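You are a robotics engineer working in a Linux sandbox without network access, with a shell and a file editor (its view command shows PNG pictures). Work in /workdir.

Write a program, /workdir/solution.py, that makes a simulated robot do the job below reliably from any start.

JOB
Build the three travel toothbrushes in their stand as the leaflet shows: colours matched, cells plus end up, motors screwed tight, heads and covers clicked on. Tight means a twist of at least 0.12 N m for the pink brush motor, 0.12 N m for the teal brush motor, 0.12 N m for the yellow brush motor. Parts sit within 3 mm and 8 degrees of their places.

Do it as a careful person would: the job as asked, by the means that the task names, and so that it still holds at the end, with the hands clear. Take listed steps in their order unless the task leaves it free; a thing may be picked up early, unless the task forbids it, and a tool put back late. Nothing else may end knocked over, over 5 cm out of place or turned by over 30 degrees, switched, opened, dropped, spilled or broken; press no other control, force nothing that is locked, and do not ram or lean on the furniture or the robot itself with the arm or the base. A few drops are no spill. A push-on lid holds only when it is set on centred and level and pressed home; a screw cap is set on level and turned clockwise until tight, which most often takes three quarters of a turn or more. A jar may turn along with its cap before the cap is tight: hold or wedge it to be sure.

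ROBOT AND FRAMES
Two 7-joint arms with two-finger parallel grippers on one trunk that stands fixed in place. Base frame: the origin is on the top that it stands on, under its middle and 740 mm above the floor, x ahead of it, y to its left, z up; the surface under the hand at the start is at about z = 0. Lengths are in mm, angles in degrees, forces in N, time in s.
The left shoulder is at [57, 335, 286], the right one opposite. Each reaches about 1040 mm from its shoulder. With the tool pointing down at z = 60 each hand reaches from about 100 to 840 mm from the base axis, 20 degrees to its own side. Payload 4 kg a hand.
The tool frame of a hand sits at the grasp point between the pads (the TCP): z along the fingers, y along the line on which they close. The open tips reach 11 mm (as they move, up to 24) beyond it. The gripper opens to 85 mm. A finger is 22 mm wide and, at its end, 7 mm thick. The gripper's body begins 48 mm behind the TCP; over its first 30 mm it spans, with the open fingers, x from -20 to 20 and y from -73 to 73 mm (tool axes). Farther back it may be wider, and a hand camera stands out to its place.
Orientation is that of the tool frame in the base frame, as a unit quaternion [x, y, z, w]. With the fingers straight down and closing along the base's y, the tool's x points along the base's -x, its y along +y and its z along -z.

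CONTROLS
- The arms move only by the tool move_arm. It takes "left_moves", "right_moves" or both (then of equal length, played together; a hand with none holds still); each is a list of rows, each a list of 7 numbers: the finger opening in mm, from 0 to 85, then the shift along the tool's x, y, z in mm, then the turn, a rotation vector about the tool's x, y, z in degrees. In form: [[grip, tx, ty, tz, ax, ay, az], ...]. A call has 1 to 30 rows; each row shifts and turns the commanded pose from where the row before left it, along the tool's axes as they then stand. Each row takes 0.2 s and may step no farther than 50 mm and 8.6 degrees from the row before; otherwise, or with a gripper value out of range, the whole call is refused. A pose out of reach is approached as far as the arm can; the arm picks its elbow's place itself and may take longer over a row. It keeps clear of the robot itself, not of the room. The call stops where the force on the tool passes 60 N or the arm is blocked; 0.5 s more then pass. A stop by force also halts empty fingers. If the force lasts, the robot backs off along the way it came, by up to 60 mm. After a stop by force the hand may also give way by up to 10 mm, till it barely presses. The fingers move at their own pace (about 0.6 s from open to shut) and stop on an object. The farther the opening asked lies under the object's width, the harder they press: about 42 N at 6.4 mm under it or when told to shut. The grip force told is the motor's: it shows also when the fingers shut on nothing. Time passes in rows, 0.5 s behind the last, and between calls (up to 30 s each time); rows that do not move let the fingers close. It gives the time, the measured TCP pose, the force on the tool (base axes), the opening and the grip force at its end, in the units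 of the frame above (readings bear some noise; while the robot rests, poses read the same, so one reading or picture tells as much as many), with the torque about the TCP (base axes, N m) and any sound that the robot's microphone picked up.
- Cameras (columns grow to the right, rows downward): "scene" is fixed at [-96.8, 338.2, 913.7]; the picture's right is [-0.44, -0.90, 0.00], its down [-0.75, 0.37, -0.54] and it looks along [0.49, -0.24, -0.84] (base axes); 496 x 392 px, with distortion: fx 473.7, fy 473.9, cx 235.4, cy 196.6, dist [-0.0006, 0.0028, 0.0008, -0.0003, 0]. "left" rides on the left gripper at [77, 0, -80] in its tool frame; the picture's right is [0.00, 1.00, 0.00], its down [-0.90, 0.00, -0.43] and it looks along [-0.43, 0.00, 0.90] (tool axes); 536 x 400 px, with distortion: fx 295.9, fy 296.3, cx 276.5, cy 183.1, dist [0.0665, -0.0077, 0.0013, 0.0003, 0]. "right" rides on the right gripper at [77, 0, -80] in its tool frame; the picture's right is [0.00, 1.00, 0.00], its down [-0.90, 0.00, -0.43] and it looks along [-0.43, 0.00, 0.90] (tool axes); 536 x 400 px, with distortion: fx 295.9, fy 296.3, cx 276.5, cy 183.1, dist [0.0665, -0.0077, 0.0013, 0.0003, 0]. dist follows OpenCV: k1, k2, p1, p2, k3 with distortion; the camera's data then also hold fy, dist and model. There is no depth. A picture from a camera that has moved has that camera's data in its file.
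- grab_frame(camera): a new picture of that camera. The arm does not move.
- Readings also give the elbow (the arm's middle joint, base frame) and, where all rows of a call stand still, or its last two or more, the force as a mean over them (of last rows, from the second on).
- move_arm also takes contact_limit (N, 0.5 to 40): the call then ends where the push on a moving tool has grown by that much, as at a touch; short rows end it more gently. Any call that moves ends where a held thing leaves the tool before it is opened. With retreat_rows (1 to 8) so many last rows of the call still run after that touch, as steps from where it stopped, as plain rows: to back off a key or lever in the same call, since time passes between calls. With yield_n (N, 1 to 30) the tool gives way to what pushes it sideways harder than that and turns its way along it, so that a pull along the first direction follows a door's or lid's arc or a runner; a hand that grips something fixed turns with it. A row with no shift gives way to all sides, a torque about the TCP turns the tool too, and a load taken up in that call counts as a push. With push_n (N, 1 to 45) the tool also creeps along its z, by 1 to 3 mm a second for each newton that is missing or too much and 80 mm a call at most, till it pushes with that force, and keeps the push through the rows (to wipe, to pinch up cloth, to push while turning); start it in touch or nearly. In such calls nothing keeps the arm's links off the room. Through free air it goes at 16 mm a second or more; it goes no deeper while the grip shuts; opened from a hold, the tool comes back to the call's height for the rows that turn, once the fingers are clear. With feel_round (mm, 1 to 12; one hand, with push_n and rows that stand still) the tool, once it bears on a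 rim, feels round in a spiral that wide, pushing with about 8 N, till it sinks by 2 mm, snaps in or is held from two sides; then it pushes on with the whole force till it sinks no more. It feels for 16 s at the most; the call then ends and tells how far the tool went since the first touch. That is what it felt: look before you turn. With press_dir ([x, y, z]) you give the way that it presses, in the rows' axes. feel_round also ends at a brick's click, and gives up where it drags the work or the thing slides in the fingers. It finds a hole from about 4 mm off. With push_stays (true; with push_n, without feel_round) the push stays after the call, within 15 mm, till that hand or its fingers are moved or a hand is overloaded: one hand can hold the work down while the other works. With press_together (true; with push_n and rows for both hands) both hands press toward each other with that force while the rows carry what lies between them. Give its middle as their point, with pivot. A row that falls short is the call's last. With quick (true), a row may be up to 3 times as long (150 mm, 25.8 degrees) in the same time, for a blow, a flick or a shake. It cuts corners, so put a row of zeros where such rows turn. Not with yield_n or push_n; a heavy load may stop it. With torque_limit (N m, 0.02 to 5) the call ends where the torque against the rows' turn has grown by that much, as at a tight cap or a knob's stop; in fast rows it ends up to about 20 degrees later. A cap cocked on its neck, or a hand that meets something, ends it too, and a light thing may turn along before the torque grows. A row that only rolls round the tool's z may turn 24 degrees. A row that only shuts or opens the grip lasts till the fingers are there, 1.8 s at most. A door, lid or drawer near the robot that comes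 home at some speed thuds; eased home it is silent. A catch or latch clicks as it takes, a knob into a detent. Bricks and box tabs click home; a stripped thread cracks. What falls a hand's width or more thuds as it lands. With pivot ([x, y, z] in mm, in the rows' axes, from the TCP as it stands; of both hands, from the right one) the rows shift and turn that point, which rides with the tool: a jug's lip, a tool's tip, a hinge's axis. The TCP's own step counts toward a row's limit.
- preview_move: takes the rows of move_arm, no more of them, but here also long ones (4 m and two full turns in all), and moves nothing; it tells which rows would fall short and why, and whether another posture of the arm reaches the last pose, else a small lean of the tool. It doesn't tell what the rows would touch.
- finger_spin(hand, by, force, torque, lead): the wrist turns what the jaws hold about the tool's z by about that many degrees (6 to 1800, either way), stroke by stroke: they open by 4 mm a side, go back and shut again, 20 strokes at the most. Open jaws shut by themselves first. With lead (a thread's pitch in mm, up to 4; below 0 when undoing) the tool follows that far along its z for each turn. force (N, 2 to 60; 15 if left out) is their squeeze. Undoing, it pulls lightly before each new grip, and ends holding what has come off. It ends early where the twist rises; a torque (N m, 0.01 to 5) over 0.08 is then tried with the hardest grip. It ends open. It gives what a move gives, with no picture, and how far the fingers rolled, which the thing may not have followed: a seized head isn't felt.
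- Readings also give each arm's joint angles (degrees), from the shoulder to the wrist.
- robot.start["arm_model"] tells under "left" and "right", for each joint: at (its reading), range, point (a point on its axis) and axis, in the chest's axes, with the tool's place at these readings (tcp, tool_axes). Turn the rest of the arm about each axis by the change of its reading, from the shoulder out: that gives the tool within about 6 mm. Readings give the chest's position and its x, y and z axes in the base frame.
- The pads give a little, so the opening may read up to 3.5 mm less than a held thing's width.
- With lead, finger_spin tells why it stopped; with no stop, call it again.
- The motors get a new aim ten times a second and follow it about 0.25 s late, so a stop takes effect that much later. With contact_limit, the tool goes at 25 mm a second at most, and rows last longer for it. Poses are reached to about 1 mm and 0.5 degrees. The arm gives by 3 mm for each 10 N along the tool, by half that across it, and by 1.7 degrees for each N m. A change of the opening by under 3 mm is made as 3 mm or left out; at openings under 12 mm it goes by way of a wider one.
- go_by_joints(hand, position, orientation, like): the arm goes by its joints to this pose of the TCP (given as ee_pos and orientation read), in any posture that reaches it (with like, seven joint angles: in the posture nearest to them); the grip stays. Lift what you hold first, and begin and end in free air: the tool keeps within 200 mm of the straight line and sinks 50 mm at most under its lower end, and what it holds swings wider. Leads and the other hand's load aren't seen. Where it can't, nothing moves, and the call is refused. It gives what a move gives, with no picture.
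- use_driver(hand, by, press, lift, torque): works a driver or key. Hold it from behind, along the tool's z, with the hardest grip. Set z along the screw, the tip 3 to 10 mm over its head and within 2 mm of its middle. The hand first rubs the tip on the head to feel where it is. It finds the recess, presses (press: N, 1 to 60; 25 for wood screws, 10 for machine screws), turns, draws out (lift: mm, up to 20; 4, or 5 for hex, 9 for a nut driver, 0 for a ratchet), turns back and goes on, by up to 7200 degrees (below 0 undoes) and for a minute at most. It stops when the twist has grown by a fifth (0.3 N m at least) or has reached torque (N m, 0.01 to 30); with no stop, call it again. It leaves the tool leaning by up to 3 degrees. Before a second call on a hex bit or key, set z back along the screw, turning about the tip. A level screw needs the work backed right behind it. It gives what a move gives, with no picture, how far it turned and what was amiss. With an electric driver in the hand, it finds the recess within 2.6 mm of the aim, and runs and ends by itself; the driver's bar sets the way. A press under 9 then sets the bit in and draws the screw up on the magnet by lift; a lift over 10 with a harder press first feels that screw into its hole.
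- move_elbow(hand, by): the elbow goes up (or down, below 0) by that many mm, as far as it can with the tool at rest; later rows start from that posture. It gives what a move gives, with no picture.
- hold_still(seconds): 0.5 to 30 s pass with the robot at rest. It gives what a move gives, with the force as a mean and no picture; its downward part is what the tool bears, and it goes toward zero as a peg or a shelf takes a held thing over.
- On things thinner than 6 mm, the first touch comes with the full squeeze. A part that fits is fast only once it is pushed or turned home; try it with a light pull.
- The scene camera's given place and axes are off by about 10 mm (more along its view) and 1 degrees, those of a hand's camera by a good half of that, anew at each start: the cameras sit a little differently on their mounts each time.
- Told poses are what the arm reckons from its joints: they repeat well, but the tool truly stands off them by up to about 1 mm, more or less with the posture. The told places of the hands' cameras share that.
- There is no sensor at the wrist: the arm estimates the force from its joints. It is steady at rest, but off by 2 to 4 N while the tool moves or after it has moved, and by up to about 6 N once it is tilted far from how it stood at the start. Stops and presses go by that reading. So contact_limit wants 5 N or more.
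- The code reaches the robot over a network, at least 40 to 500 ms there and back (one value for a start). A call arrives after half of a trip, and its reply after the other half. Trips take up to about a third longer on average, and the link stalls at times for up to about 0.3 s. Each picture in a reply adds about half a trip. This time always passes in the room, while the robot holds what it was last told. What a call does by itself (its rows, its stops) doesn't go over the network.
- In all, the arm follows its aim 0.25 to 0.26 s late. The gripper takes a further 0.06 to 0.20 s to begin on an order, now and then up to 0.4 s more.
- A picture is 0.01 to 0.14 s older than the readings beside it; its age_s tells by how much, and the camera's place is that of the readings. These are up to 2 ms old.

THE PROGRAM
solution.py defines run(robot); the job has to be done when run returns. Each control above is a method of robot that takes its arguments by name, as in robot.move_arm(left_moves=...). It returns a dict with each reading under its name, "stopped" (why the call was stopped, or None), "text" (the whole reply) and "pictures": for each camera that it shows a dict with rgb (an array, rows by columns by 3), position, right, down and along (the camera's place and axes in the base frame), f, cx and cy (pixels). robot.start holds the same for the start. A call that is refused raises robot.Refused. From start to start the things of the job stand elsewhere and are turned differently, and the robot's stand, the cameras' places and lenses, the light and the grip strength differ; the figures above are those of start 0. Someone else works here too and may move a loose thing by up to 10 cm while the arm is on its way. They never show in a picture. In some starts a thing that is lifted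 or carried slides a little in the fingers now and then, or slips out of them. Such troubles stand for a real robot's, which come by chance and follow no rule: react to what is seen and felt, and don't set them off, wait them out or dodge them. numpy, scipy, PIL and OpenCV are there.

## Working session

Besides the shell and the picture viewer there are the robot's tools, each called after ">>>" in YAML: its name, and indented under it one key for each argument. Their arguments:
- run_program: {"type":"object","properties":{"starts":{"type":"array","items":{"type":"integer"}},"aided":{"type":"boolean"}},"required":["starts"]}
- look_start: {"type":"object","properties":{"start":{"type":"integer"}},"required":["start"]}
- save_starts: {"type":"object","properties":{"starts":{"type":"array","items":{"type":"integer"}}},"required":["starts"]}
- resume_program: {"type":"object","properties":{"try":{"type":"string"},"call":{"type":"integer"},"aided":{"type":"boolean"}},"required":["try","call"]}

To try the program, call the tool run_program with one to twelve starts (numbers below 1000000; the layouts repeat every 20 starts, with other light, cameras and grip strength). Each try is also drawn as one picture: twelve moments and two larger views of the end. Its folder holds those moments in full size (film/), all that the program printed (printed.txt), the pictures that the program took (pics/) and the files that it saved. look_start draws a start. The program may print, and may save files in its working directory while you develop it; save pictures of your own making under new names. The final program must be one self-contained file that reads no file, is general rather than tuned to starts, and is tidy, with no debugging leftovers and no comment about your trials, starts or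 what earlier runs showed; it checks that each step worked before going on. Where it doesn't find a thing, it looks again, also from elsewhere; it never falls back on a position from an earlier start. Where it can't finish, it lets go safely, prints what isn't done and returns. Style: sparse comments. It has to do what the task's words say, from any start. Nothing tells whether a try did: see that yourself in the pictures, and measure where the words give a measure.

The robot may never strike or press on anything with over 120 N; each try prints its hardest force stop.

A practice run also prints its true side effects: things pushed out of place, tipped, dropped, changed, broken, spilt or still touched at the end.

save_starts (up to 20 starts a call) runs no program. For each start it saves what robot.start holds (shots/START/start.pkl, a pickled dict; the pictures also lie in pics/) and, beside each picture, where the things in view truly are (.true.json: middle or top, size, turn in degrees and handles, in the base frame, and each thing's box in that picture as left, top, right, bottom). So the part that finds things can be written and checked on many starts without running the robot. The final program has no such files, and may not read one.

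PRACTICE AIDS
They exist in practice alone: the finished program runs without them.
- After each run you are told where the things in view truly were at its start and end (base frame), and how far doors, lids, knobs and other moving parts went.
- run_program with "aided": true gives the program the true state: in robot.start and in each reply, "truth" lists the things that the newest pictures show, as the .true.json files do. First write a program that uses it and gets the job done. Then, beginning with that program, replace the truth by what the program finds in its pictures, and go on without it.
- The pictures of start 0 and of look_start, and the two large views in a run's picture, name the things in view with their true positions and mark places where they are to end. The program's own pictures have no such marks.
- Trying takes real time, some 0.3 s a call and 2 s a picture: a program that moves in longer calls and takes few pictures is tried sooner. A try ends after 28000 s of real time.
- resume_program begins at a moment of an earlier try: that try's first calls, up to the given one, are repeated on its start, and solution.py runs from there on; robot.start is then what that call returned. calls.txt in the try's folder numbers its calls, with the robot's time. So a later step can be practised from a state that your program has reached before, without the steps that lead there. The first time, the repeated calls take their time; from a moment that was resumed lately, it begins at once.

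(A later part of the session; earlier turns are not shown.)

```bash
cd /workdir && for r in 007 008 009 010 011 012; do echo "=== $r"; ls runs/${r}_start0 | head -20 | tr '\n' ' '; echo; head -c 2500 runs/${r}_start0/printed.txt; done
```

```text
=== 007
calls.txt film film.png pics printed.txt solution.py 
[171.6] go err [-0.2, 0.5, -1.6] p [602.4, 17.6, 128.4] F [0.4, 0.9, -0.1] M [-0.09, 0.08, 0.08] w 27.2 gf 18.4 
[175.5] gbj [19.7, 30.5, -27.1, 111.4, 20.0, 42.4, 35.5] p [368.6, 77.4, 110.7] F [0.5, 0.5, 0.2] M [-0.06, 0.06, -0.04] w 27.2 gf 18.0 
[176.9] go err [-0.2, 0.2, 0.0] p [368.7, 77.7, 86.0] F [-0.2, 0.5, -0.6] M [-0.07, -0.03, 0.06] w 27.2 gf 18.7 
[179.2] go err [0.2, -0.6, -0.5] p [369.1, 76.9, 70.5] F [0.0, 0.8, -0.1] M [-0.05, -0.16, -0.01] w 27.2 gf 18.0 
[180.4] still p [369.1, 77.0, 70.8] F [-0.1, 0.9, -0.2] M [-0.05, -0.16, -0.04] w 27.2 gf 18.4 
   truth black seal ring [718.0, 16.0, 19.0] -180.0 0
   truth black seal ring [660.0, 16.0, 19.0] -180.0 0
   truth black seal ring [368.0, 76.0, 51.0] 180.0 1
[181.6] jaws 36 p [369.1, 77.0, 70.8] F [-0.2, 0.8, -0.1] M [-0.05, -0.18, -0.04] w 36.0 gf 0.1 
[182.8] go err [0.0, 0.1, -0.3] p [368.9, 77.6, 109.7] F [-0.3, 0.5, -0.8] M [0.01, -0.14, 0.04] w 36.0 gf 0.1 
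   truth pink brush handle [369.0, 77.0, 33.0] -163.0 0
   truth black seal ring [718.0, 16.0, 19.0] -180.0 0
   truth black seal ring [660.0, 16.0, 19.0] -180.0 0
   truth black seal ring [368.0, 76.0, 50.0] -180.0 0
[184.2] go err [-0.3, 0.1, -0.3] p [329.7, 150.1, 169.7] F [0.3, 0.0, -0.1] M [-0.01, 0.02, -0.02] w 45.2 gf 0.1 
[190.4] gbj [-8.3, 61.6, -82.5, 121.1, 49.7, 78.6, -60.9] p [252.2, 178.4, 97.8] F [-0.2, 1.3, 0.0] M [-0.24, -0.09, 0.0] w 45.2 gf 0.1 
[191.6] still p [252.2, 178.4, 97.8] F [-0.2, 1.3, 0.0] M [-0.21, -0.09, -0.01] w 45.2 gf 0.0 
[244.81627617 185.72060715  12.99977169] 138.68613074461146 0.8317757009345794
[192.6] go err [-0.7, 0.2, 0.4] p [241.7, 188.0, 65.1] F [-0.2, 1.1, 0.8] M [-0.25, -0.16, -0.02] w 45.2 gf 0.1 
[194.8] go err [-0.3, -0.6, -0.3] p [231.8, 196.3, 26.8] F [0.0, 1.4, 0.2] M [-0.05, -0.02, 0.12] w 45.2 gf 0.2 
[196.5] jaws 0 p [232.2, 196.8, 26.8] F [-0.1, 1.8, 0.7] M [-0.14, -0.07, 0.15] w 25.6 gf 41.6 
[197.9] go err [0.1, -0.1, 0.4] p [232.2, 196.8, 127.5] F [0.1, 1.2, -0.7] M [-0.18, 0.02, 0.13] w 25.6 gf 41.8 
[210.2] gbj [-49.7, 46.5, -81.6, 130.6, 62.4, 38.4, 168.5] p [397.2, 223.8, 127.6] F [0.2, -0.1, -1.2] M [-0.01, -0.11, 0.09] w 25.6 gf 41.8 
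[211.8] go err [0.3, -0.2, -0.2] p [397.7, 224.2, 27.4] F [-0.3, -0.7, -0.6] M [0.11, -0.19, 0.12] w 25.6 gf 42.0 
[212.8] jaws 45 p [397.7, 224.1, 27.7] F [0.0, -0.8, -0.9] M [0.19, -0.19, 0.21] w 45.2 gf 0.1 
[214.1] go err [0.4, -0.1, 0.1] p [397.8, 224.3, 127.7] F [-0.2, -0.2, -1.4] M [-0.12, -0.13, 0.1] w 45.2 gf 0.1 
   truth pin=== 008
calls.txt film film.png pics printed.txt solution.py 
[236.9] go err [0.0, -0.4, -1.4] p [373.2, 267.5, 134.5] F [-0.6, -1.2, -1.6] M [0.07, -0.17, 0.07] w 45.2 gf 0.1 
[243.9] gbj [-7.5, 27.9, -33.7, 118.7, 23.7, 39.8, 52.2] p [400.6, 220.0, 110.6] F [1.0, 0.0, -1.0] M [0.03, 0.14, 0.0] w 45.2 gf 0.1 
   one [401.35, 219.89, 0.0] 0.9
   one [401.38, 219.9, 0.0] 1.0
   fit motor [401.38, 219.88, 0.18] 0.94
[252.9] go err [0.0, -0.5, 0.1] p [401.4, 219.4, 43.1] F [-0.3, 0.7, -0.4] M [-0.21, -0.07, -0.01] w 45.2 gf 0.0 
[254.1] jaws 0 p [401.5, 219.4, 43.3] F [-0.1, 0.4, -0.1] M [-0.14, -0.07, 0.01] w 25.6 gf 41.7 
off [ 0.11808246 -0.4757968  43.12215729]
[255.4] go err [0.2, -0.5, 0.8] p [401.6, 219.4, 140.8] F [0.2, 0.9, -1.8] M [-0.07, 0.02, -0.02] w 25.6 gf 41.9 
[257.0] go err [0.0, -0.4, -0.1] p [368.9, 77.1, 139.9] F [-0.2, 0.6, -0.2] M [-0.12, -0.16, -0.01] w 25.6 gf 42.0 
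[258.4] go err [-0.1, -0.4, 0.3] p [368.8, 77.1, 109.4] F [-1.1, 1.2, -1.8] M [-0.15, -0.11, 0.02] w 25.6 gf 41.6 
[260.7] go err [-0.1, -0.8, 6.1] p [368.8, 76.7, 99.2] F [-0.6, 1.2, -0.1] M [-0.16, -0.09, 0.01] w 25.6 gf 41.8 ["stopped in row 7 (left hand): the force on the tool changed by as much as was asked; the commanded pose now lies on the row's line, as far along as the tool got"]
[261.9] still p [368.9, 76.7, 99.2] F [-0.6, 1.3, -0.1] M [-0.19, -0.1, -0.03] w 25.6 gf 41.9 
   truth pink brush handle [368.0, 77.0, 33.0] -163.0 0
   truth pink brush motor [368.0, 77.0, 87.0] 129.0 0
base z 56.07784271101294
[263.5] turn p [369.2, 76.6, 98.9] F [-1.9, 1.2, 4.6] M [-0.01, -0.05, 0.11] w 25.6 gf 42.3 
[264.7] still p [369.3, 76.6, 98.9] F [-2.0, 1.4, 4.8] M [-0.03, -0.1, 0.09] w 25.6 gf 42.0 
   truth pink brush handle [369.0, 76.0, 33.0] -165.0 0
   truth pink brush motor [369.0, 76.0, 87.0] 99.0 0
[266.2] turn p [369.3, 76.6, 98.7] F [-1.0, 1.2, 2.6] M [-0.1, -0.06, -0.11] w 25.6 gf 41.7 
[267.4] still p [369.3, 76.6, 98.7] F [-1.0, 1.4, 2.9] M [-0.08, -0.04, -0.11] w 25.6 gf 41.5 
   truth pink brush handle [369.0, 76.0, 33.0] -167.0 0
   truth pink brush motor [369.0, 76.0, 87.0] 69.0 0
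[269.0] turn p [369.2, 76.8, 98.3] F [-0.9, 2.0, 7.2] M [-0.2, 0.17, 0.01] w 25.6 gf 41.9 
[270.2] still p [369.2, 76.7, 98.3] F [-0.7, 2.1, 7.4] M [-0.17, 0.16, -0.02] w 25.6 gf 41.7 
   truth pink brush handle [369.0, 76.0, 33.0] -168.0 0
   truth pink brush motor [369.0, 76.0, 87.0] 39.0 0
[271.8] turn p [369.5, 76.8, 98.1] F [-0.8, 2.1, 8.1] M [0.03, -0.02, 0.05] w 25.6 gf 41.5 
[273.0] still p [369.5, 76.8, 98.1] F [-0.8, 2.2, 8.2] M [0.=== 009
calls.txt film film.png pics printed.txt solution.py 
      handle -171.0 motor (-21.0, [369.0, 76.0, 86.0], 0) rel 210.0 tool -63.9 stand ([438.0, 73.0, 12.0], -4.0)
[277.4] jaws 36 p [369.5, 77.1, 98.1] F [-1.2, 0.1, -0.6] M [0.03, -0.18, 0.02] w 36.0 gf 0.0 
[285.1] go err [-0.5, 0.4, -1.6] p [368.4, 77.9, 95.9] F [-0.1, -0.6, -0.5] M [0.01, -0.06, 0.03] w 36.0 gf 0.1 
[286.2] jaws 0 p [368.4, 78.0, 95.8] F [0.3, 0.0, -0.2] M [-0.07, 0.03, 0.03] w 25.6 gf 42.0 
      handle -171.0 motor (-21.0, [369.0, 76.0, 87.0], 0) rel 210.0 tool 140.1 stand ([438.0, 73.0, 12.0], -4.0)
[288.9] turn p [368.8, 77.7, 95.2] F [-2.8, 2.0, 14.9] M [0.08, 0.02, 0.05] w 25.6 gf 41.7 
      handle -172.0 motor (-52.0, [369.0, 76.0, 86.0], 0) rel 240.0 tool 109.8 stand ([438.0, 73.0, 12.0], -4.0)
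[291.1] turn p [369.0, 77.9, 95.1] F [-1.7, 3.9, 14.0] M [-0.05, -0.04, 0.06] w 25.6 gf 41.9 
      handle -173.0 motor (-81.0, [368.0, 76.0, 86.0], 1) rel 268.0 tool 80.0 stand ([438.0, 73.0, 12.0], -4.0)
[293.3] turn p [369.5, 77.8, 94.8] F [-1.7, 3.0, 14.7] M [0.08, 0.12, 0.03] w 25.6 gf 41.7 
      handle -175.0 motor (-111.0, [368.0, 76.0, 86.0], 1) rel 296.0 tool 50.1 stand ([438.0, 73.0, 12.0], -4.0)
[295.5] turn p [369.4, 77.1, 94.8] F [-0.7, 2.1, 15.7] M [0.22, 0.06, 0.02] w 25.6 gf 41.3 
      handle -176.0 motor (-141.0, [368.0, 76.0, 86.0], 1) rel 325.0 tool 20.0 stand ([438.0, 73.0, 12.0], -4.0)
[297.6] turn p [369.6, 77.1, 94.6] F [-0.5, 1.9, 14.9] M [0.08, -0.02, -0.02] w 25.6 gf 42.2 
      handle -177.0 motor (-171.0, [368.0, 77.0, 86.0], 1) rel 354.0 tool -10.0 stand ([438.0, 73.0, 12.0], -4.0)
[299.8] turn p [369.1, 76.5, 94.1] F [0.2, 1.9, 14.6] M [-0.14, 0.11, 0.05] w 25.6 gf 41.8 
      handle -178.0 motor (158.0, [368.0, 77.0, 85.0], 1) rel 24.0 tool -40.2 stand ([438.0, 73.0, 12.0], -4.0)
[301.4] jaws 36 p [369.1, 76.6, 94.3] F [0.6, 1.2, -0.6] M [-0.18, -0.01, 0.04] w 36.0 gf 0.1 
[308.4] go err [-0.8, 1.8, -6.2] p [368.1, 79.3, 90.0] F [-0.6, 0.0, 0.6] M [-0.02, -0.1, 0.15] w 36.0 gf 0.1 
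[309.6] jaws 0 p [368.2, 79.3, 90.1] F [-0.5, 0.2, 0.8] M [-0.01, -0.11, 0.16] w 25.6 gf 42.0 
      handle -179.0 motor (158.0, [369.0, 77.0, 86.0], 1) rel 23.0 tool 140.0 stand ([438.0, 73.0, 12.0], -4.0)
[312.4] turn p [369.1, 79.1, 89.6] F [-1.8, 2.9, 15.1] M [0.16, 0.02, 0.01] w 25.6 gf 42.1 
      handle -180.0 motor (128.0, [369.0, 76.0, 85.0], 1) rel 52.0 tool 110.2 stand ([438.0, 73.0, 12.0], -4.0)
[314.6] turn p [369.9, 79.1, 89.4] F [0.1, 4.1, 14.3] M [-0.09, -0.14, 0.07] w 25.6 gf 41.8 
      handle 179.0 motor (98.=== 010
calls.txt film film.png pics printed.txt solution.py 
      handle 164.0 motor (158.0, [367.0, 77.0, 84.0], 0) rel 6.0 tool -39.8 stand ([438.0, 73.0, 12.0], -4.0)
[348.9] jaws 36 p [369.5, 76.5, 86.5] F [-0.4, 0.9, 0.6] M [-0.16, -0.15, -0.01] w 36.0 gf 0.1 
[351.9] gbj [18.8, 32.3, -28.7, 111.9, 22.8, 41.4, 89.0] p [368.4, 77.5, 99.6] F [-0.2, 0.8, -1.7] M [-0.16, -0.02, 0.03] w 36.0 gf 0.1 
[357.9] gbj [25.0, 30.6, -19.4, 111.9, 15.0, 40.0, -13.6] p [368.8, 77.6, 99.7] F [-0.7, -0.5, -0.6] M [0.05, -0.13, 0.05] w 36.0 gf 0.1 
[359.1] go err [-0.3, -0.1, 0.0] p [368.3, 77.5, 94.0] F [-0.3, -0.1, -0.7] M [-0.01, -0.16, -0.01] w 36.0 gf 0.0 
[360.1] jaws 0 p [368.3, 77.5, 94.1] F [-0.4, -0.2, -0.2] M [-0.06, -0.14, -0.01] w 25.6 gf 41.7 
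      handle 170.0 motor (164.0, [368.0, 77.0, 84.0], 0) rel 6.0 tool 140.0 stand ([438.0, 73.0, 12.0], -4.0)
[362.7] turn p [369.0, 77.1, 94.1] F [-2.3, 1.3, 8.5] M [0.05, 0.06, 0.05] w 25.6 gf 41.5 
      handle 168.0 motor (149.0, [368.0, 76.0, 84.0], 0) rel 19.0 tool 125.2 stand ([438.0, 73.0, 12.0], -4.0)
[364.6] turn p [369.3, 77.1, 94.0] F [-1.2, 2.1, 9.4] M [-0.12, 0.08, 0.03] w 25.6 gf 41.9 
      handle 167.0 motor (134.0, [369.0, 76.0, 83.0], 0) rel 33.0 tool 110.0 stand ([438.0, 73.0, 12.0], -4.0)
[366.6] turn p [369.5, 77.3, 93.9] F [-1.0, 3.1, 8.3] M [0.02, -0.03, -0.06] w 25.6 gf 42.3 
      handle 165.0 motor (119.0, [369.0, 76.0, 83.0], 0) rel 46.0 tool 95.2 stand ([438.0, 73.0, 12.0], -4.0)
[368.6] turn p [369.1, 77.3, 93.9] F [0.7, 1.6, 6.3] M [0.01, -0.02, -0.07] w 25.6 gf 41.8 
      handle 164.0 motor (104.0, [368.0, 76.0, 83.0], 0) rel 60.0 tool 79.9 stand ([438.0, 73.0, 12.0], -4.0)
[370.5] turn p [369.4, 77.3, 93.9] F [-1.5, 1.7, 8.8] M [-0.2, 0.14, -0.01] w 25.6 gf 42.0 
      handle 156.0 motor (89.0, [368.0, 76.0, 83.0], 0) rel 67.0 tool 65.1 stand ([438.0, 73.0, 12.0], -4.0)
[372.5] turn p [369.5, 77.3, 93.8] F [-0.9, 1.4, 10.1] M [-0.01, 0.2, 0.04] w 25.6 gf 41.6 
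      handle 141.0 motor (74.0, [368.0, 76.0, 83.0], 0) rel 67.0 tool 50.1 stand ([438.0, 73.0, 12.0], -4.0)
[374.5] turn p [369.2, 77.3, 93.8] F [-0.5, 0.9, 9.2] M [0.01, 0.01, 0.09] w 25.6 gf 41.8 
      handle 127.0 motor (59.0, [368.0, 76.0, 83.0], 0) rel 68.0 tool 35.1 stand ([438.0, 73.0, 12.0], -4.0)
[376.4] turn p [369.7, 77.1, 93.8] F [-0.2, 1.9, 8.8] M [0.04, 0.07, 0.02] w 25.6 gf 41.7 
      handle 112.0 motor (44.0, [369.0, 76.0, 83.0], 0) rel 68.0 tool 20.0 stand ([438.0, 73.0, 12.0], -4.0)
[378.4] turn p [369.2, 76.8, 93.8] F [-0.5, 2.0, 9.5] M [-0.12, -0.01, -0.08] w 25.6=== 011
calls.txt film film.png pics printed.txt solution.py 
      handle 164.0 motor (158.0, [367.0, 77.0, 84.0], 0) rel 6.0 tool -39.8 stand ([438.0, 73.0, 12.0], -4.0)
[348.9] jaws 36 p [369.6, 76.4, 86.5] F [-0.1, 1.0, 0.5] M [-0.17, -0.12, -0.02] w 36.0 gf 0.1 
[349.9] go err [-1.4, 2.5, -7.3] p [368.2, 78.9, 132.7] F [-0.1, 0.2, -0.7] M [-0.13, -0.06, -0.05] w 36.0 gf 0.1 
[358.3] gbj [22.7, 26.8, -22.7, 108.9, 13.8, 47.2, -12.4] p [369.1, 77.2, 139.6] F [-0.6, 0.5, -0.7] M [-0.2, 0.02, 0.02] w 36.0 gf 0.2 
[359.5] go err [0.4, -0.3, 0.0] p [369.0, 76.9, 117.0] F [0.0, 1.8, 0.1] M [-0.29, -0.06, 0.05] w 36.0 gf 0.1 
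[360.5] jaws 0 p [368.9, 76.9, 116.9] F [-0.4, 1.6, -0.1] M [-0.27, -0.06, 0.07] w 19.6 gf 42.2 
      handle 176.0 motor (171.0, [368.0, 77.0, 84.0], 1) rel 5.0 tool 140.2 stand ([438.0, 73.0, 12.0], -4.0)
[364.4] turn p [369.0, 75.9, 116.3] F [-1.4, 2.5, 15.0] M [-0.2, 0.24, 0.06] w 19.6 gf 41.6 
      handle 174.0 motor (131.0, [368.0, 76.0, 83.0], 1) rel 43.0 tool 100.1 stand ([438.0, 73.0, 12.0], -4.0)
[367.4] turn p [369.1, 76.2, 116.2] F [-2.0, 1.8, 15.0] M [-0.02, 0.05, 0.01] w 19.6 gf 41.1 
      handle 160.0 motor (91.0, [369.0, 76.0, 83.0], 0) rel 69.0 tool 60.0 stand ([438.0, 73.0, 12.0], -4.0)
[370.4] turn p [369.2, 76.3, 116.2] F [-2.6, 2.3, 13.2] M [-0.05, 0.1, -0.01] w 19.6 gf 42.0 
      handle 120.0 motor (51.0, [369.0, 76.0, 83.0], 0) rel 69.0 tool 20.0 stand ([438.0, 73.0, 12.0], -4.0)
      mean M [0.064, 0.02, -0.023] sd [0.059, 0.037, 0.01] F [-2.2, 2.2, 14.3]
[389.3] jaws 36 p [368.9, 76.1, 112.2] F [-0.8, 0.5, 5.2] M [0.06, -0.19, 0.13] w 37.2 gf 0.2 
[390.5] still p [368.9, 77.0, 111.2] F [-1.1, 1.2, 4.4] M [0.01, -0.2, 0.12] w 37.6 gf 0.5 
      mean M [0.034, -0.184, 0.126] sd [0.017, 0.015, 0.013] F [-1.0, 1.0, 4.3]
[409.0] jaws 36 p [368.8, 77.0, 111.2] F [-1.2, 0.9, 4.3] M [0.04, -0.21, 0.11] w 37.6 gf 0.7 
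[409.9] go err [-0.4, -0.5, -1.7] p [368.4, 76.5, 138.3] F [0.0, -0.1, -0.3] M [-0.07, -0.08, 0.12] w 36.4 gf 0.1 
[415.6] gbj [22.2, 26.6, -23.3, 109.3, 14.1, 46.8, -12.9] p [368.8, 77.2, 140.2] F [-1.0, -0.2, -0.9] M [0.11, -0.22, 0.12] w 36.4 gf 0.0 
[416.8] go err [0.2, 0.0, 0.2] p [368.8, 77.2, 117.2] F [-0.6, 0.9, -0.7] M [-0.09, -0.11, -0.02] w 36.4 gf 0.0 
[418.1] jaws 0 p [368.7, 77.2, 117.1] F [-0.8, 0.6, -0.6] M [-0.09, -0.08, -0.01] w 20.0 gf 41.4 
      handle 120.0 motor (51.0, [369.0, 76.0, 84.0], 0) rel 69.0 tool 139.9 stand ([438.0, 73.0, 12.0], -4.0)
[421.2] turn p [370.2, 75.9, 116.3] F [-2.3, 2.9, 22.7] M [0.07, -0.04, 0.08] w 20.0 gf 42.0 
    === 012
calls.txt film film.png pics printed.txt solution.py 
      handle 164.0 motor (158.0, [367.0, 77.0, 84.0], 0) rel 6.0 tool -39.8 stand ([438.0, 73.0, 12.0], -4.0)
[348.9] jaws 36 p [369.6, 76.4, 86.5] F [-0.1, 1.0, 0.5] M [-0.17, -0.12, -0.02] w 36.0 gf 0.1 
[349.9] go err [-1.4, 2.5, -7.3] p [368.2, 78.9, 132.7] F [-0.1, 0.2, -0.7] M [-0.13, -0.06, -0.05] w 36.0 gf 0.1 
[358.3] gbj [21.9, 26.8, -23.8, 109.2, 14.5, 47.0, -13.2] p [368.9, 76.9, 139.8] F [-0.1, 0.5, -1.2] M [-0.17, 0.12, 0.03] w 36.0 gf 0.2 
[362.0] air 0.02 p [368.7, 76.9, 140.3] F [0.5, 1.4, -0.8] M [-0.28, 0.17, 0.12] w 36.0 gf 0.1 ['stopped in row 14 (left hand): the torque grew by the amount asked; the commanded pose is now the measured one']
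   tool 91.94479021468092
[365.4] air 0.02 p [369.2, 76.5, 141.0] F [-0.4, 0.4, -1.0] M [-0.05, -0.14, -0.07] w 36.0 gf 0.1 
   tool 44.155927931922726
[370.1] gbj [22.2, 26.7, -23.4, 109.2, 14.2, 46.9, -13.2] p [368.4, 77.1, 139.7] F [-0.5, 0.8, -0.7] M [-0.15, 0.01, -0.07] w 36.0 gf 0.1 
[371.8] air 0.05 p [369.1, 77.1, 139.8] F [0.1, 0.1, 0.3] M [-0.05, -0.05, 0.05] w 36.0 gf 0.1 ['stopped in row 6 (left hand): the torque grew by the amount asked; the commanded pose is now the measured one']
   tool 132.4590906688219
[374.4] air 0.05 p [368.6, 76.6, 139.6] F [-0.4, 0.4, -0.6] M [-0.12, -0.07, 0.01] w 36.0 gf 0.0 ['stopped in row 10 (left hand): the torque grew by the amount asked; the commanded pose is now the measured one']
   tool 106.42047118615623
[376.6] gbj [22.6, 26.5, -22.8, 109.2, 13.9, 46.8, -12.9] p [368.8, 76.9, 140.2] F [0.1, 0.1, -0.4] M [0.09, 0.01, -0.01] w 36.0 gf 0.0 
[381.2] air 0.1 p [369.2, 77.0, 140.0] F [0.3, 0.3, -0.2] M [0.02, 0.02, -0.03] w 36.0 gf 0.0 
   tool 92.10687820583547
[385.5] air 0.1 p [368.7, 76.9, 140.2] F [-0.4, 0.8, -1.3] M [-0.12, -0.04, 0.05] w 36.0 gf 0.1 
   tool 44.04985122261982
[390.3] gbj [22.5, 26.6, -22.9, 109.1, 13.7, 47.0, -12.6] p [368.4, 77.2, 140.1] F [-0.1, 0.7, -0.5] M [-0.04, -0.17, 0.0] w 36.0 gf 0.0 
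[393.7] air 0.15 p [368.1, 77.1, 139.9] F [-0.7, 0.4, -0.3] M [0.02, -0.17, 0.05] w 36.0 gf 0.0 
   tool 91.78291638424255
[397.1] air 0.15 p [368.9, 77.2, 140.5] F [0.4, 0.7, -0.3] M [-0.08, -0.06, 0.08] w 36.0 gf 0.1 
   tool 44.155927931922726
[401.8] gbj [21.7, 26.8, -24.2, 109.1, 14.8, 47.1, -13.8] p [368.5, 77.0, 140.2] F [0.1, 0.5, -0.4] M [-0.13, -0.08, -0.04] w 36.0 gf 0.1 
[403.0] go err [-0.2, 0.2, 0.0] p [368.4, 77.4, 117.0] F [-0.3, 0.3, -0.1] M [-0.04, -0.13, 0.02] w 36.0 gf 0.0 
[404.2] jaws 0 p [368.5, 77.3, 117.1] F [-0.5, 0
```

```bash
cd /workdir && echo 011; tail -c +2400 runs/011_start0/printed.txt | cut -c1-170 | head -50; echo 012; tail -c +2400 runs/012_start0/printed.txt | cut -c1-190 | head -60; for r in 013 014; do echo "=== $r"; cut -c1-190 runs/${r}_start0/printed.txt | head -40; done
```

```text
011
0)
[421.2] turn p [370.2, 75.9, 116.3] F [-2.3, 2.9, 22.7] M [0.07, -0.04, 0.08] w 20.0 gf 42.0 
      handle 108.0 motor (32.0, [370.0, 75.0, 84.0], 2) rel 76.0 tool 116.1 stand ([438.0, 73.0, 12.0], -4.0)
[423.4] turn p [370.0, 75.7, 116.0] F [-1.4, 4.9, 21.1] M [-0.29, 0.02, 0.12] w 19.6 gf 42.1 
      handle 88.0 motor (11.0, [369.0, 75.0, 84.0], 2) rel 77.0 tool 92.1 stand ([438.0, 73.0, 12.0], -4.0)
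      mean M [-0.38, 0.052, 0.065] sd [0.031, 0.026, 0.007] F [-2.1, 4.4, 21.0]
[442.8] jaws 36 p [367.8, 76.6, 108.7] F [-2.3, 1.6, 7.6] M [-0.18, -0.05, 0.02] w 38.8 gf 3.2 
[444.7] still p [368.4, 75.7, 113.7] F [-0.2, 1.1, 7.7] M [0.02, -0.02, 0.06] w 27.6 gf 2.1 ['stopped in row 3 (left hand): the held thing left the tool; the commanded po
      mean M [-0.099, -0.049, 0.11] sd [0.018, 0.013, 0.012] F [-0.0, 1.0, 4.1]
[463.2] jaws 36 p [368.1, 75.5, 112.4] F [-0.1, 0.7, 4.2] M [-0.07, -0.07, 0.13] w 38.0 gf 0.6 
[464.1] go err [-1.0, 0.9, -3.0] p [367.1, 76.4, 137.0] F [-0.3, 0.8, -0.4] M [-0.17, -0.07, -0.06] w 37.2 gf 0.0 
[466.9] gbj [21.9, 26.7, -23.6, 109.0, 14.0, 47.3, -12.8] p [368.7, 77.2, 140.6] F [-0.4, -0.5, -0.4] M [-0.01, -0.16, -0.12] w 37.2 gf 0.1 
[468.1] go err [0.2, -0.1, 0.0] p [368.8, 77.1, 117.0] F [-0.6, -0.3, 0.2] M [0.1, -0.22, 0.16] w 37.2 gf 0.1 
[469.1] jaws 0 p [368.8, 77.1, 117.2] F [-0.6, -0.6, 0.3] M [0.08, -0.18, 0.18] w 19.6 gf 41.9 
      handle 89.0 motor (13.0, [368.0, 76.0, 84.0], 0) rel 76.0 tool 139.8 stand ([438.0, 73.0, 12.0], -4.0)
[472.4] turn p [370.1, 74.9, 116.6] F [-4.1, 2.8, 29.6] M [0.0, 0.11, 0.13] w 19.6 gf 41.8 
      handle 72.0 motor (-7.0, [370.0, 75.0, 84.0], 2) rel 79.0 tool 116.2 stand ([438.0, 73.0, 12.0], -4.0)
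[474.5] turn p [370.3, 74.8, 116.3] F [-2.3, 3.4, 29.4] M [-0.13, 0.0, 0.1] w 19.6 gf 41.2 
      handle 50.0 motor (-30.0, [370.0, 75.0, 84.0], 2) rel 80.0 tool 92.1 stand ([438.0, 73.0, 12.0], -4.0)
      mean M [-0.192, -0.036, 0.008] sd [0.026, 0.02, 0.009] F [-2.6, 3.3, 29.6]
[494.2] jaws 36 p [367.6, 75.7, 107.8] F [-4.4, 1.6, 13.2] M [-0.15, -0.08, 0.02] w 39.6 gf 11.1 
[495.4] still p [367.6, 75.7, 107.8] F [-4.4, 1.5, 13.0] M [-0.18, -0.1, 0.01] w 39.6 gf 11.0 
      mean M [-0.195, -0.076, 0.021] sd [0.015, 0.012, 0.011] F [-4.1, 1.5, 12.9]
[513.9] jaws 36 p [367.7, 75.6, 107.9] F [-4.1, 1.6, 12.9] M [-0.24, -0.12, 0.01] w 39.6 gf 10.7 
[514.8] go err [1.2, 1.4, -5.3] p [368.9, 77.0, 134.7] F [-0.2, 1.1, -1.3] M [-0.18, -0.02, 0.01] w 34.8 gf 0.1 ['stopped in row 1 (left hand): the held thing left the to
[517.6] gbj [21.7, 26.8, -23.8, 109.1, 14.2, 47.0, -12.9] p [368.9, 77.1, 139.9] F [-0.2, -0.3, -0.6] M [0.18, -0.13, -0.1] w 34.8 gf 0.1 
[518.8] go err [0.0, 0.4, -0.4] p [368.6, 77.6, 116.6] F [-1.7, -1.0, 0.6] M [0.18, -0.33, 0.05] w 34.8 gf 0.0 
[520.0] jaws 0 p [368.7, 77.5, 116.7] F [-1.7, -1.2, 0.9] M [0.17, -0.31, 0.07] w 19.6 gf 41.8 
      handle 50.0 motor (-31.0, [369.0, 76.0, 83.0], 0) rel 81.0 tool 139.8 stand ([438.0, 72.0, 12.0], -4.0)
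[523.2] turn p [370.6, 75.3, 115.9] F [-6.3, 4.2, 41.6] M [0.05, -0.07, 0.28] w 20.0 gf 41.6 
      handle 38.0 motor (-45.0, [370.0, 75.0, 84.0], 2) rel 83.0 tool 116.2 stand ([438.0, 72.0, 12.0], -4.0)
[525.4] turn p [370.2, 74.8, 115.7] F [-4.7, 2.9, 39.1] M [0.22, 0.2, 0.13] w 19.6 gf 42.1 
      handle 28.0 motor (-55.0, [369.0, 76.0, 83.0], 1) rel 83.0 tool 92.3 stand ([438.0, 72.0, 12.0], -4.0)
      mean M [0.21, 0.198, 0.047] sd [0.014, 0.02, 0.014] F [-4.7, 2.6, 39.1]
[545.3] jaws 36 p [370.3, 74.1, 111.6] F [-4.6, 2.3, 32.6] M [0.16, 0.09, 0.08] w 38.4 gf 11.1 
[546.5] still p [370.4, 74.0, 111.6] F [-4.2, 2.0, 30.7] M [0.11, 0.1, 0.07] w 38.8 gf 11.5 
      mean M [0.117, 0.091, 0.08] sd [0.014, 0.019, 0.012] F [-4.3, 2.2, 32.6]
012
.3, 0.3, -0.1] M [-0.04, -0.13, 0.02] w 36.0 gf 0.0 
[404.2] jaws 0 p [368.5, 77.3, 117.1] F [-0.5, 0.0, 0.3] M [-0.06, -0.13, 0.02] w 19.6 gf 41.3 
      handle 176.0 motor (171.0, [368.0, 77.0, 84.0], 1) rel 5.0 tool 140.0 stand ([438.0, 72.0, 12.0], -4.0)
[406.7] turn 14 0.05 p [369.2, 76.3, 117.0] F [-0.4, 0.1, 0.3] M [0.02, -0.08, 0.01] w 19.6 gf 42.4 ['stopped in row 9 (left hand): the torque grew by the amount asked; the commanded pose is
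      handle 178.0 motor (167.0, [368.0, 76.0, 84.0], 1) rel 11.0 tool 136.2 stand ([438.0, 72.0, 12.0], -4.0)
[407.6] ease p [369.0, 76.3, 120.5] F [-0.2, -0.1, -1.3] M [0.02, -0.21, -0.07] w 19.6 gf 42.2 
[408.7] jaws 36 p [369.1, 76.2, 120.6] F [0.0, -0.2, -0.5] M [0.05, -0.17, -0.09] w 36.4 gf 0.2 
[409.5] go err [0.6, -0.1, 0.5] p [369.7, 76.1, 140.5] F [0.4, -0.1, -1.2] M [-0.03, 0.1, 0.08] w 36.4 gf 0.0 
[410.4] gbj [22.0, 26.7, -23.9, 109.3, 14.8, 46.9, -13.7] p [368.6, 76.9, 139.7] F [0.7, 0.2, -1.5] M [-0.08, 0.05, 0.03] w 36.4 gf 0.0 
[411.6] go err [0.3, 0.2, -0.2] p [368.9, 77.4, 116.8] F [-0.6, 0.0, 0.0] M [0.01, -0.16, 0.08] w 36.4 gf 0.1 
[412.9] jaws 0 p [368.8, 77.3, 116.9] F [-0.5, 0.1, -0.2] M [-0.04, -0.11, 0.05] w 20.0 gf 41.6 
      handle 179.0 motor (169.0, [368.0, 77.0, 84.0], 0) rel 10.0 tool 139.9 stand ([438.0, 72.0, 12.0], -4.0)
[415.1] turn 14 0.1 p [369.7, 76.2, 117.2] F [-0.9, 0.5, 0.3] M [-0.04, -0.15, 0.0] w 20.0 gf 41.1 ['stopped in row 8 (left hand): the torque grew by the amount asked; the commanded pose is 
      handle -179.0 motor (167.0, [369.0, 76.0, 84.0], 1) rel 14.0 tool 138.5 stand ([438.0, 72.0, 12.0], -4.0)
[416.1] ease p [370.0, 75.7, 120.0] F [-0.3, -0.2, -1.9] M [-0.04, -0.04, -0.06] w 20.0 gf 41.3 
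[417.3] jaws 36 p [370.0, 75.6, 120.8] F [-0.2, 0.2, -1.2] M [-0.06, -0.02, -0.06] w 36.4 gf 0.0 
[418.2] go err [-0.1, 0.1, 0.7] p [369.9, 75.7, 140.7] F [-0.9, 0.1, -1.4] M [0.0, -0.15, 0.01] w 36.4 gf 0.0 
[419.0] gbj [21.5, 26.8, -24.0, 109.2, 14.4, 46.9, -12.9] p [368.9, 77.5, 139.7] F [-0.1, -0.3, -1.5] M [0.12, -0.18, 0.04] w 36.4 gf 0.1 
[420.3] go err [-0.2, -0.3, -0.2] p [368.4, 76.9, 116.8] F [0.8, 0.6, 0.0] M [-0.18, 0.03, 0.06] w 36.4 gf 0.0 
[421.5] jaws 0 p [368.4, 76.8, 117.0] F [0.5, 0.3, 0.3] M [-0.2, 0.04, 0.07] w 19.6 gf 41.7 
      handle -177.0 motor (169.0, [368.0, 76.0, 84.0], 1) rel 14.0 tool 139.8 stand ([438.0, 72.0, 12.0], -4.0)
[426.9] turn 22 0.1 p [369.3, 75.0, 116.2] F [-0.1, 1.6, 1.7] M [-0.17, 0.03, 0.09] w 19.6 gf 41.8 ['stopped in row 21 (left hand): the torque grew by the amount asked; the commanded pose is
      handle -177.0 motor (116.0, [369.0, 75.0, 84.0], 1) rel 67.0 tool 86.5 stand ([438.0, 72.0, 12.0], -4.0)
[427.8] ease p [369.3, 75.3, 122.9] F [-0.6, 1.1, -1.3] M [-0.13, -0.01, -0.05] w 19.6 gf 41.9 
[429.0] jaws 36 p [369.3, 75.3, 122.9] F [-0.4, 1.2, -0.6] M [-0.13, -0.04, -0.08] w 36.4 gf 0.0 
[429.8] go err [-0.2, 0.3, 0.3] p [369.1, 75.6, 140.3] F [-0.2, -0.2, -1.3] M [-0.06, -0.08, 0.07] w 36.4 gf 0.1 
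[432.8] gbj [21.6, 26.8, -24.0, 109.0, 14.3, 47.2, -13.3] p [368.4, 76.7, 140.1] F [-0.6, 0.8, -0.9] M [-0.01, -0.12, -0.05] w 36.4 gf 0.1 
[434.0] go err [0.1, -0.2, 0.1] p [368.7, 77.0, 117.1] F [0.1, 0.9, -0.4] M [0.03, -0.04, 0.12] w 36.4 gf 0.1 
[435.2] jaws 0 p [368.8, 76.9, 117.2] F [0.1, 0.8, 0.0] M [-0.04, 0.0, 0.12] w 20.0 gf 42.0 
      handle -174.0 motor (119.0, [368.0, 76.0, 84.0], 0) rel 67.0 tool 140.1 stand ([438.0, 72.0, 12.0], -4.0)
[437.9] turn 22 0.15 p [369.6, 75.3, 117.2] F [-0.5, 1.5, 0.4] M [-0.05, -0.09, 0.07] w 20.0 gf 41.3 ['stopped in row 9 (left hand): the torque grew by the amount asked; the commanded pose i
      handle -177.0 motor (113.0, [369.0, 75.0, 84.0], 1) rel 70.0 tool 132.7 stand ([438.0, 72.0, 12.0], -4.0)
[438.9] ease p [369.5, 75.7, 123.4] F [-0.3, 1.2, -1.8] M [-0.11, -0.11, 0.08] w 20.0 gf 42.2 
[439.9] jaws 36 p [369.5, 75.7, 123.4] F [-0.3, 1.2, -1.4] M [-0.08, -0.17, 0.09] w 36.4 gf 0.0 
[440.7] go err [0.1, -0.3, 1.0] p [369.6, 75.4, 141.0] F [0.3, 1.1, -0.4] M [-0.19, 0.0, 0.03] w 36.4 gf 0.1 
[441.8] gbj [21.9, 26.7, -23.8, 109.1, 14.4, 47.1, -13.3] p [368.9, 77.0, 140.2] F [-0.3, -0.2, -0.6] M [0.04, -0.13, -0.01] w 36.4 gf 0.0 
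[443.0] go err [-0.5, 0.0, -0.2] p [368.1, 77.2, 116.8] F [-1.0, 0.6, -0.1] M [-0.14, -0.19, 0.0] w 36.4 gf 0.1 
[444.0] jaws 0 p [368.8, 76.9, 117.2] F [-0.4, 0.3, -0.2] M [-0.16, -0.21, 0.04] w 20.0 gf 41.8 
      handle -176.0 motor (114.0, [368.0, 76.0, 84.0], 0) rel 70.0 tool 140.0 stand ([438.0, 72.0, 12.0], -4.0)
[446.3] turn 22 0.2 p [369.5, 76.2, 117.2] F [-1.0, 0.6, 1.1] M [0.02, -0.15, -0.08] w 20.0 gf 41.4 ['stopped in row 8 (left hand): the torque grew by the amount asked; the commanded pose is
      handle -177.0 motor (112.0, [369.0, 76.0, 84.0], 1) rel 71.0 tool 138.4 stand ([438.0, 72.0, 12.0], -4.0)
[447.3] ease p [369.9, 76.0, 123.6] F [-1.2, 0.1, -1.1] M [0.04, -0.3, -0.05] w 20.0 gf 41.7 
[448.5] jaws 36 p [369.9, 76.0, 123.5] F [-0.6, 0.1, -0.9] M [0.04, -0.35, -0.06] w 36.4 gf 0.2 
[449.4] go err [0.7, -0.2, 0.6] p [370.6, 75.8, 140.6] F [0.3, -0.1, -0.8] M [0.08, 0.0, -0.03] w 36.4 gf 0.0 
[450.2] gbj [21.8, 26.6, -23.7, 109.3, 14.1, 46.9, -13.1] p [368.7, 77.3, 140.4] F [-0.1, -0.1, -0.4] M [0.01, -0.06, 0.0] w 36.4 gf 0.1 
[451.5] go err [0.1, -0.3, 0.2] p [368.7, 76.9, 117.2] F [-1.0, 0.4, 0.6] M [-0.03, -0.19, -0.04] w 36.4 gf 0.0 
[452.5] jaws 0 p [368.7, 76.9, 117.3] F [-1.2, 0.3, 1.0] M [-0.03, -0.2, -0.04] w 19.6 gf 41.8 
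      handle -178.0 motor (111.0, [368.0, 76.0, 84.0], 0) rel 71.0 tool 140.1 stand ([438.0, 72.0, 12.0], -4.0)
[454.8] turn 30 0.2 p [370.1, 76.5, 117.4] F [-1.4, 0.6, 0.0] M [-0.03, -0.13, 0.02] w 19.6 gf 41.8 ['stopped in row 8 (left hand): the torque grew by the amount asked; the commanded pose is
      handle -179.0 motor (109.0, [369.0, 76.0, 84.0], 1) rel 72.0 tool 138.1 stand ([438.0, 72.0, 12.0], -4.0)
[455.8] ease p [369.9, 75.9, 126.0] F [-1.3, 0.9, -2.0] M [-0.09, -0.2, -0.07] w 19.6 gf 41.7 
[457.0] jaws 36 p [370.1, 75.9, 126.0] F [-1.5, 1.0, -1.3] M [-0.12, -0.24, -0.07] w 36.4 gf 0.1 
[457.8] go err [-0.3, -0.2, 0.6] p [369.8, 75.7, 140.6] F [0.0, 0.8, -1.2] M [-0.12, -0.02, 0.07] w 36.4 gf 0.0 
[458.7] gbj [22.2, 26.6, -23.4, 109.2, 14.2, 46.9, -13.1] p [368.9, 76.7, 140.1] F [0.1, 1.0, -0.7] M [-0.27, 0.0, 0.09] w 36.4 gf 0.1 
[459.9] go err [-0.2, 0.1, 0.0] p [368.4, 77.3, 117.0] F [-0.9, 0.3, 0.3] M [-0.13, -0.26, -0.02] w 36.4 gf 0.1 
[461.1] jaws 0 p [368.5, 77.2, 117.2] F [-0.8, 0.0, 0.7] M [-0.11, -0.23, 0.01] w 19.6 gf 42.1 
      handle 178.0 motor (105.0, [368.0, 76.0, 83.0], 0) rel 73.0 tool 139.9 stand ([438.0, 72.0, 12.0], -4.0)
[464.8] turn 30 0.3 p [370.5, 75.4, 117.4] F [-1.6, -0.4, 0.8] M [-0.08, -0.23, 0.0] w 19.6 gf 41.9 ['stopped in row 13 (left hand): the torque grew by the amount asked; the commanded pose i
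      handle 165.0 motor (86.0, [370.0, 75.0, 84.0], 2) rel 79.0 tool 119.7 stand ([438.0, 72.0, 12.0], -4.0)
[465.8] ease p [370.3, 75.5, 125.3] F [-1.1, -1.2, -2.0] M [-0.02, -0.3, -0.03] w 19.6 gf 41.9 
=== 013
True
      handle 164.0 motor (158.0, [367.0, 77.0, 84.0], 0) rel 6.0 tool -39.8 stand ([438.0, 73.0, 12.0], -4.0)
[348.9] jaws 36 p [369.5, 76.5, 86.5] F [-0.4, 0.9, 0.6] M [-0.16, -0.15, -0.01] w 36.0 gf 0.1 
[349.9] go err [-1.6, 2.6, -7.4] p [367.9, 79.1, 132.6] F [-0.4, 0.1, -0.7] M [-0.1, -0.1, -0.03] w 36.0 gf 0.1 
[358.3] gbj [22.7, 26.4, -22.8, 109.4, 14.0, 46.7, -12.7] p [368.6, 77.3, 140.0] F [-0.1, 0.4, -1.3] M [-0.17, 0.11, 0.0] w 36.0 gf 0.2 
[359.5] go err [0.0, -0.3, 0.1] p [368.6, 76.9, 100.1] F [0.1, 1.7, -0.5] M [-0.3, -0.06, 0.05] w 36.0 gf 0.1 
[360.5] jaws 0 p [368.5, 76.9, 100.1] F [-0.1, 1.7, -0.2] M [-0.31, -0.06, 0.05] w 25.6 gf 41.6 
[362.2] go err [0.3, 0.2, 0.5] p [368.9, 77.4, 200.5] F [0.0, 0.7, -2.3] M [-0.01, -0.01, 0.09] w 25.6 gf 42.1 
[365.1] gbj [25.2, 16.4, 0.7, 65.1, -0.1, 98.5, 15.5] p [450.4, 149.7, 426.4] F [-0.8, 0.5, -1.8] M [-0.08, -0.19, 0.0] w 25.6 gf 41.8 
      handle 177.0 motor (171.0, [449.0, 149.0, 410.0], 1) rel 6.0 tool 140.0 stand ([438.0, 73.0, 12.0], -4.0)
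best [14.3, 36.4, 0.0, 114.5, -102.6, 83.1, 151.7] [303.1, -273.4, 624.5]
[371.9] gbj [13.2, 36.7, -1.6, 114.6, -102.4, 82.5, 152.1] p [450.0, 79.8, 349.9] F [-2.4, 1.3, -0.9] M [0.22, 0.31, -0.69] w 85.2 gf 0.1 
[373.9] go err [0.2, -0.1, 0.2] p [450.2, 141.9, 350.2] F [-3.1, 0.4, -2.1] M [0.43, 0.16, -0.77] w 85.2 gf 0.0 
[375.6] jaws 0 p [449.8, 141.8, 350.3] F [-4.8, -0.2, -2.1] M [0.44, 0.15, -0.86] w 24.8 gf 42.3 
[376.9] still p [450.6, 149.8, 426.0] F [0.6, 0.4, -1.5] M [0.05, -0.27, 0.06] w 25.2 gf 42.1 
(5.0, 177.0, 172.0)
[379.9] slack p [450.5, 149.7, 425.9] F [0.0, -0.2, -2.7] M [0.11, -0.04, -0.09] w 25.2 gf 41.8 
(48.0, 176.0, 128.0)
0 1 0 (50.0, 178.0, 128.0) Lz -0.1 Rz -0.73 LF [0.4, 0.0, -2.1] []
0 1 1 (53.0, -180.0, 127.0) Lz -0.08 Rz -0.6 LF [0.5, 0.0, -1.8] []
0 1 2 (55.0, -178.0, 127.0) Lz -0.08 Rz -0.5 LF [0.6, 0.0, -1.5] []
0 1 3 (56.0, -176.0, 128.0) Lz -0.03 Rz -0.85 LF [0.6, -0.5, -2.6] []
0 1 4 (58.0, -174.0, 128.0) Lz -0.06 Rz -0.58 LF [0.6, -0.3, -1.3] []
0 1 5 (60.0, -172.0, 128.0) Lz 0.07 Rz -0.58 LF [1.9, -0.7, -2.0] []
0 1 6 (62.0, -170.0, 128.0) Lz 0.02 Rz -0.71 LF [1.5, -0.6, -1.6] []
0 1 7 (64.0, -168.0, 128.0) Lz 0.11 Rz -0.78 LF [1.9, -0.9, -2.3] []
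0 1 8 (66.0, -166.0, 128.0) Lz 0.06 Rz -0.75 LF [1.7, -0.5, -2.1] []
0 1 9 (68.0, -164.0, 128.0) Lz 0.07 Rz -0.61 LF [0.6, -0.3, -2.2] []
0 1 10 (70.0, -162.0, 128.0) Lz 0.21 Rz -0.72 LF [0.7, -0.3, -2.3] []
0 1 11 (71.0, -161.0, 128.0) Lz 0.26 Rz -0.76 LF [0.9, 0.0, -1.8] []
0 1 12 (71.0, -161.0, 128.0) Lz 0.17 Rz -0.6 LF [1.0, 0.1, -2.0] []
0 1 13 (71.0, -161.0, 128.0) Lz 0.21 Rz -0.51 LF [0.8, -0.3, -1.3] []
0 1 14 (71.0, -161.0, 128.0) Lz 0.17 Rz -0.57 LF [-0.6, -0.4, -2.0] []
0 1 15 (71.0, -161.0, 128.0) Lz 0.05 Rz -0.53 LF [-0.3, 0.3, -3.7] []
0 -1 0 (70.0, -163.0, 127.0) Lz -0.29 Rz -0.27 LF [0.2, -0.2, -3.8] []
0 -1 1 (68.0, -165.0, 127.0) Lz -0.13 Rz -0.31 LF [-0.4, -0.2, -3.4] []
0 -1 2 (66.0, -167.0, 127.0) Lz -0.11 Rz -0.21 LF [0.3, -1.1, -3.2] []
0 -1 3 (64.0, -169.0, 127.0) Lz -0.01 Rz -0.28 LF [-0.4, -0.5, -2.9] []
0 -1 4 (61.0, -171.0, 128.0) Lz -0.09 Rz -0.28 LF [0.6, -0.5, -2.0] []
0 -1 5 (59.0, -173.0, 128.0) Lz 0.01 Rz -0.44 LF [-0.1, -0.6, -1.6] []
=== 014
[468.8] go err [0.0, -0.2, 0.2] p [370.1, 75.7, 190.2] F [-0.5, -0.4, -0.2] M [0.03, -0.1, 0.07] w 85.2 gf 0.0 
[476.2] gbj [40.2, 23.4, 1.5, 109.1, -1.0, 47.6, -124.0] p [368.5, 77.3, 150.4] F [-0.4, -0.1, 0.2] M [-0.02, -0.09, 0.03] w 85.2 gf 0.1 
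[482.9] gbj [38.3, 23.6, -1.3, 108.9, 0.9, 47.7, -36.0] p [368.7, 76.8, 150.2] F [-0.6, -0.2, -0.5] M [-0.04, -0.2, -0.04] w 85.2 gf 0.0 
   truth pink brush handle [369.0, 77.0, 33.0] 164.0 0
   truth pink brush motor [369.0, 77.0, 83.0] 86.0 0
   truth pink brush head [174.0, 29.0, 42.0] -173.0 0
   truth pink brush cover [320.0, -32.0, 13.0] 78.0 90
motor [369.18, 78.02, 52.55] [0.004, 0.002, 1.0] 0.888268156424581 [0.08, 0.07, 0.28, 0.27, 0.29, 0.0]
top [369.46, 78.17, 115.55]
[485.2] go err [0.5, 0.4, 0.6] p [369.1, 77.6, 190.6] F [-0.4, -0.2, -1.2] M [0.04, -0.1, -0.07] w 85.2 gf 0.1 
[489.2] gbj [70.2, 17.7, 1.2, 124.1, -0.3, 38.2, -98.8] p [173.8, 28.3, 129.8] F [-0.4, 0.5, 0.3] M [-0.06, -0.12, 0.13] w 85.2 gf 0.1 
[490.4] go err [0.3, 0.2, 0.0] p [174.3, 29.2, 105.0] F [-0.5, 0.6, 0.4] M [-0.04, -0.13, -0.01] w 85.2 gf 0.0 
[491.4] go err [0.2, -0.1, -0.2] p [174.2, 28.9, 129.8] F [-1.0, -0.5, -0.8] M [0.0, -0.25, -0.07] w 85.2 gf 0.0 
[494.8] gbj [91.1, 18.7, 27.8, 124.9, -13.8, 39.3, -150.7] p [174.4, 29.0, 129.3] F [-1.0, 1.0, 0.1] M [-0.17, -0.17, 0.05] w 85.2 gf 0.1 
[496.0] go err [0.3, -0.3, 0.0] p [174.3, 28.7, 105.0] F [-0.1, 0.4, 0.0] M [-0.12, 0.07, 0.12] w 85.2 gf 0.0 
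[497.0] go err [0.1, -0.3, -0.2] p [174.1, 28.7, 129.8] F [-0.6, 0.3, -0.7] M [0.05, -0.2, 0.05] w 85.2 gf 0.1 
head [175.28, 29.74, 8.0] 0.9456521739130435
[498.4] go err [0.3, 0.7, 0.3] p [175.6, 30.4, 110.3] F [-0.7, 0.8, -0.2] M [-0.03, -0.23, 0.07] w 22.4 gf 0.1 
[500.4] go err [0.3, -0.2, 0.3] p [175.6, 29.5, 37.3] F [-0.6, -0.2, 0.2] M [0.11, -0.05, 0.08] w 22.4 gf 0.0 
[501.6] jaws 0 p [175.6, 29.4, 37.4] F [-0.3, -0.3, 0.1] M [0.11, 0.0, 0.09] w 12.4 gf 41.7 
[502.5] go err [0.3, -0.4, 0.7] p [175.6, 29.3, 39.7] F [0.0, 0.2, -0.5] M [-0.01, -0.08, -0.01] w 12.4 gf 42.1 
[503.4] go err [0.3, -0.0, -0.1] p [175.6, 29.7, 41.9] F [0.4, 0.5, -0.5] M [-0.06, -0.03, -0.02] w 12.4 gf 42.3 
[504.1] go err [0.2, -0.3, 0.2] p [175.5, 29.4, 45.2] F [0.0, -0.2, -1.2] M [0.01, -0.15, 0.07] w 12.4 gf 41.2 
[505.0] go err [0.4, -0.5, 0.3] p [175.7, 29.2, 48.3] F [-0.6, 0.6, -1.2] M [-0.11, -0.13, 0.06] w 12.4 gf 41.9 
[505.8] go err [0.3, -0.3, 0.2] p [175.6, 29.4, 51.2] F [-0.9, 0.5, -1.3] M [-0.06, -0.25, 0.04] w 12.4 gf 41.8 
[507.6] go err [0.0, 0.5, 0.6] p [175.3, 30.2, 190.6] F [0.6, 0.1, -1.7] M [0.03, 0.02, -0.01] w 12.4 gf 42.1 
   truth pink brush head [175.0, 30.0, 195.0] -173.0 0
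[510.7] gbj [57.2, 22.2, 24.5, 108.3, -11.4, 51.7, -113.4] p [369.5, 78.2, 169.9] F [-1.1, -1.1, 0.0] M [0.18, -0.2, 0.03] w 12.4 gf 41.7 
[512.1] go err [-0.2, -0.4, 0.2] p [369.3, 77.8, 150.2] F [-0.4, 0.0, 0.0] M [0.05, -0.14, 0.03] w 12.4 gf 41.4 
   truth pink brush handle [369.0, 77.0, 33.0] 164.0 0
   truth pink brush motor [369.0, 77.0, 83.0] 86.0 0
   truth pink brush head [369.0, 77.0, 155.0] 177.0 0
   truth pink brush cover [320.0, -32.0, 13.0] 78.0 90
[514.5] go err [0.0, -0.4, 10.5] p [369.5, 77.8, 138.5] F [-0.4, -0.6, -0.7] M [0.15, -0.1, -0.07] w 12.4 gf 41.6 ["stopped in row 8 (left hand): the force on the tool changed by as much as 
   truth pink brush handle [369.0, 77.0, 33.0] 164.0 0
   truth pink brush motor [369.0, 77.0, 83.0] 86.0 0
   truth pink brush head [369.0, 77.0, 143.0] 177.0 0
   truth pink brush cover [320.0, -32.0, 13.0] 78.0 90
[516.5] push 8 p [370.4, 77.1, 135.3] F [-1.0, -0.1, 6.6] M [0.12, -0.13, 0.01] w 12.4 gf 41.9 
   truth pink brush head [370.0, 77.0, 140.0] 177.0 1
```

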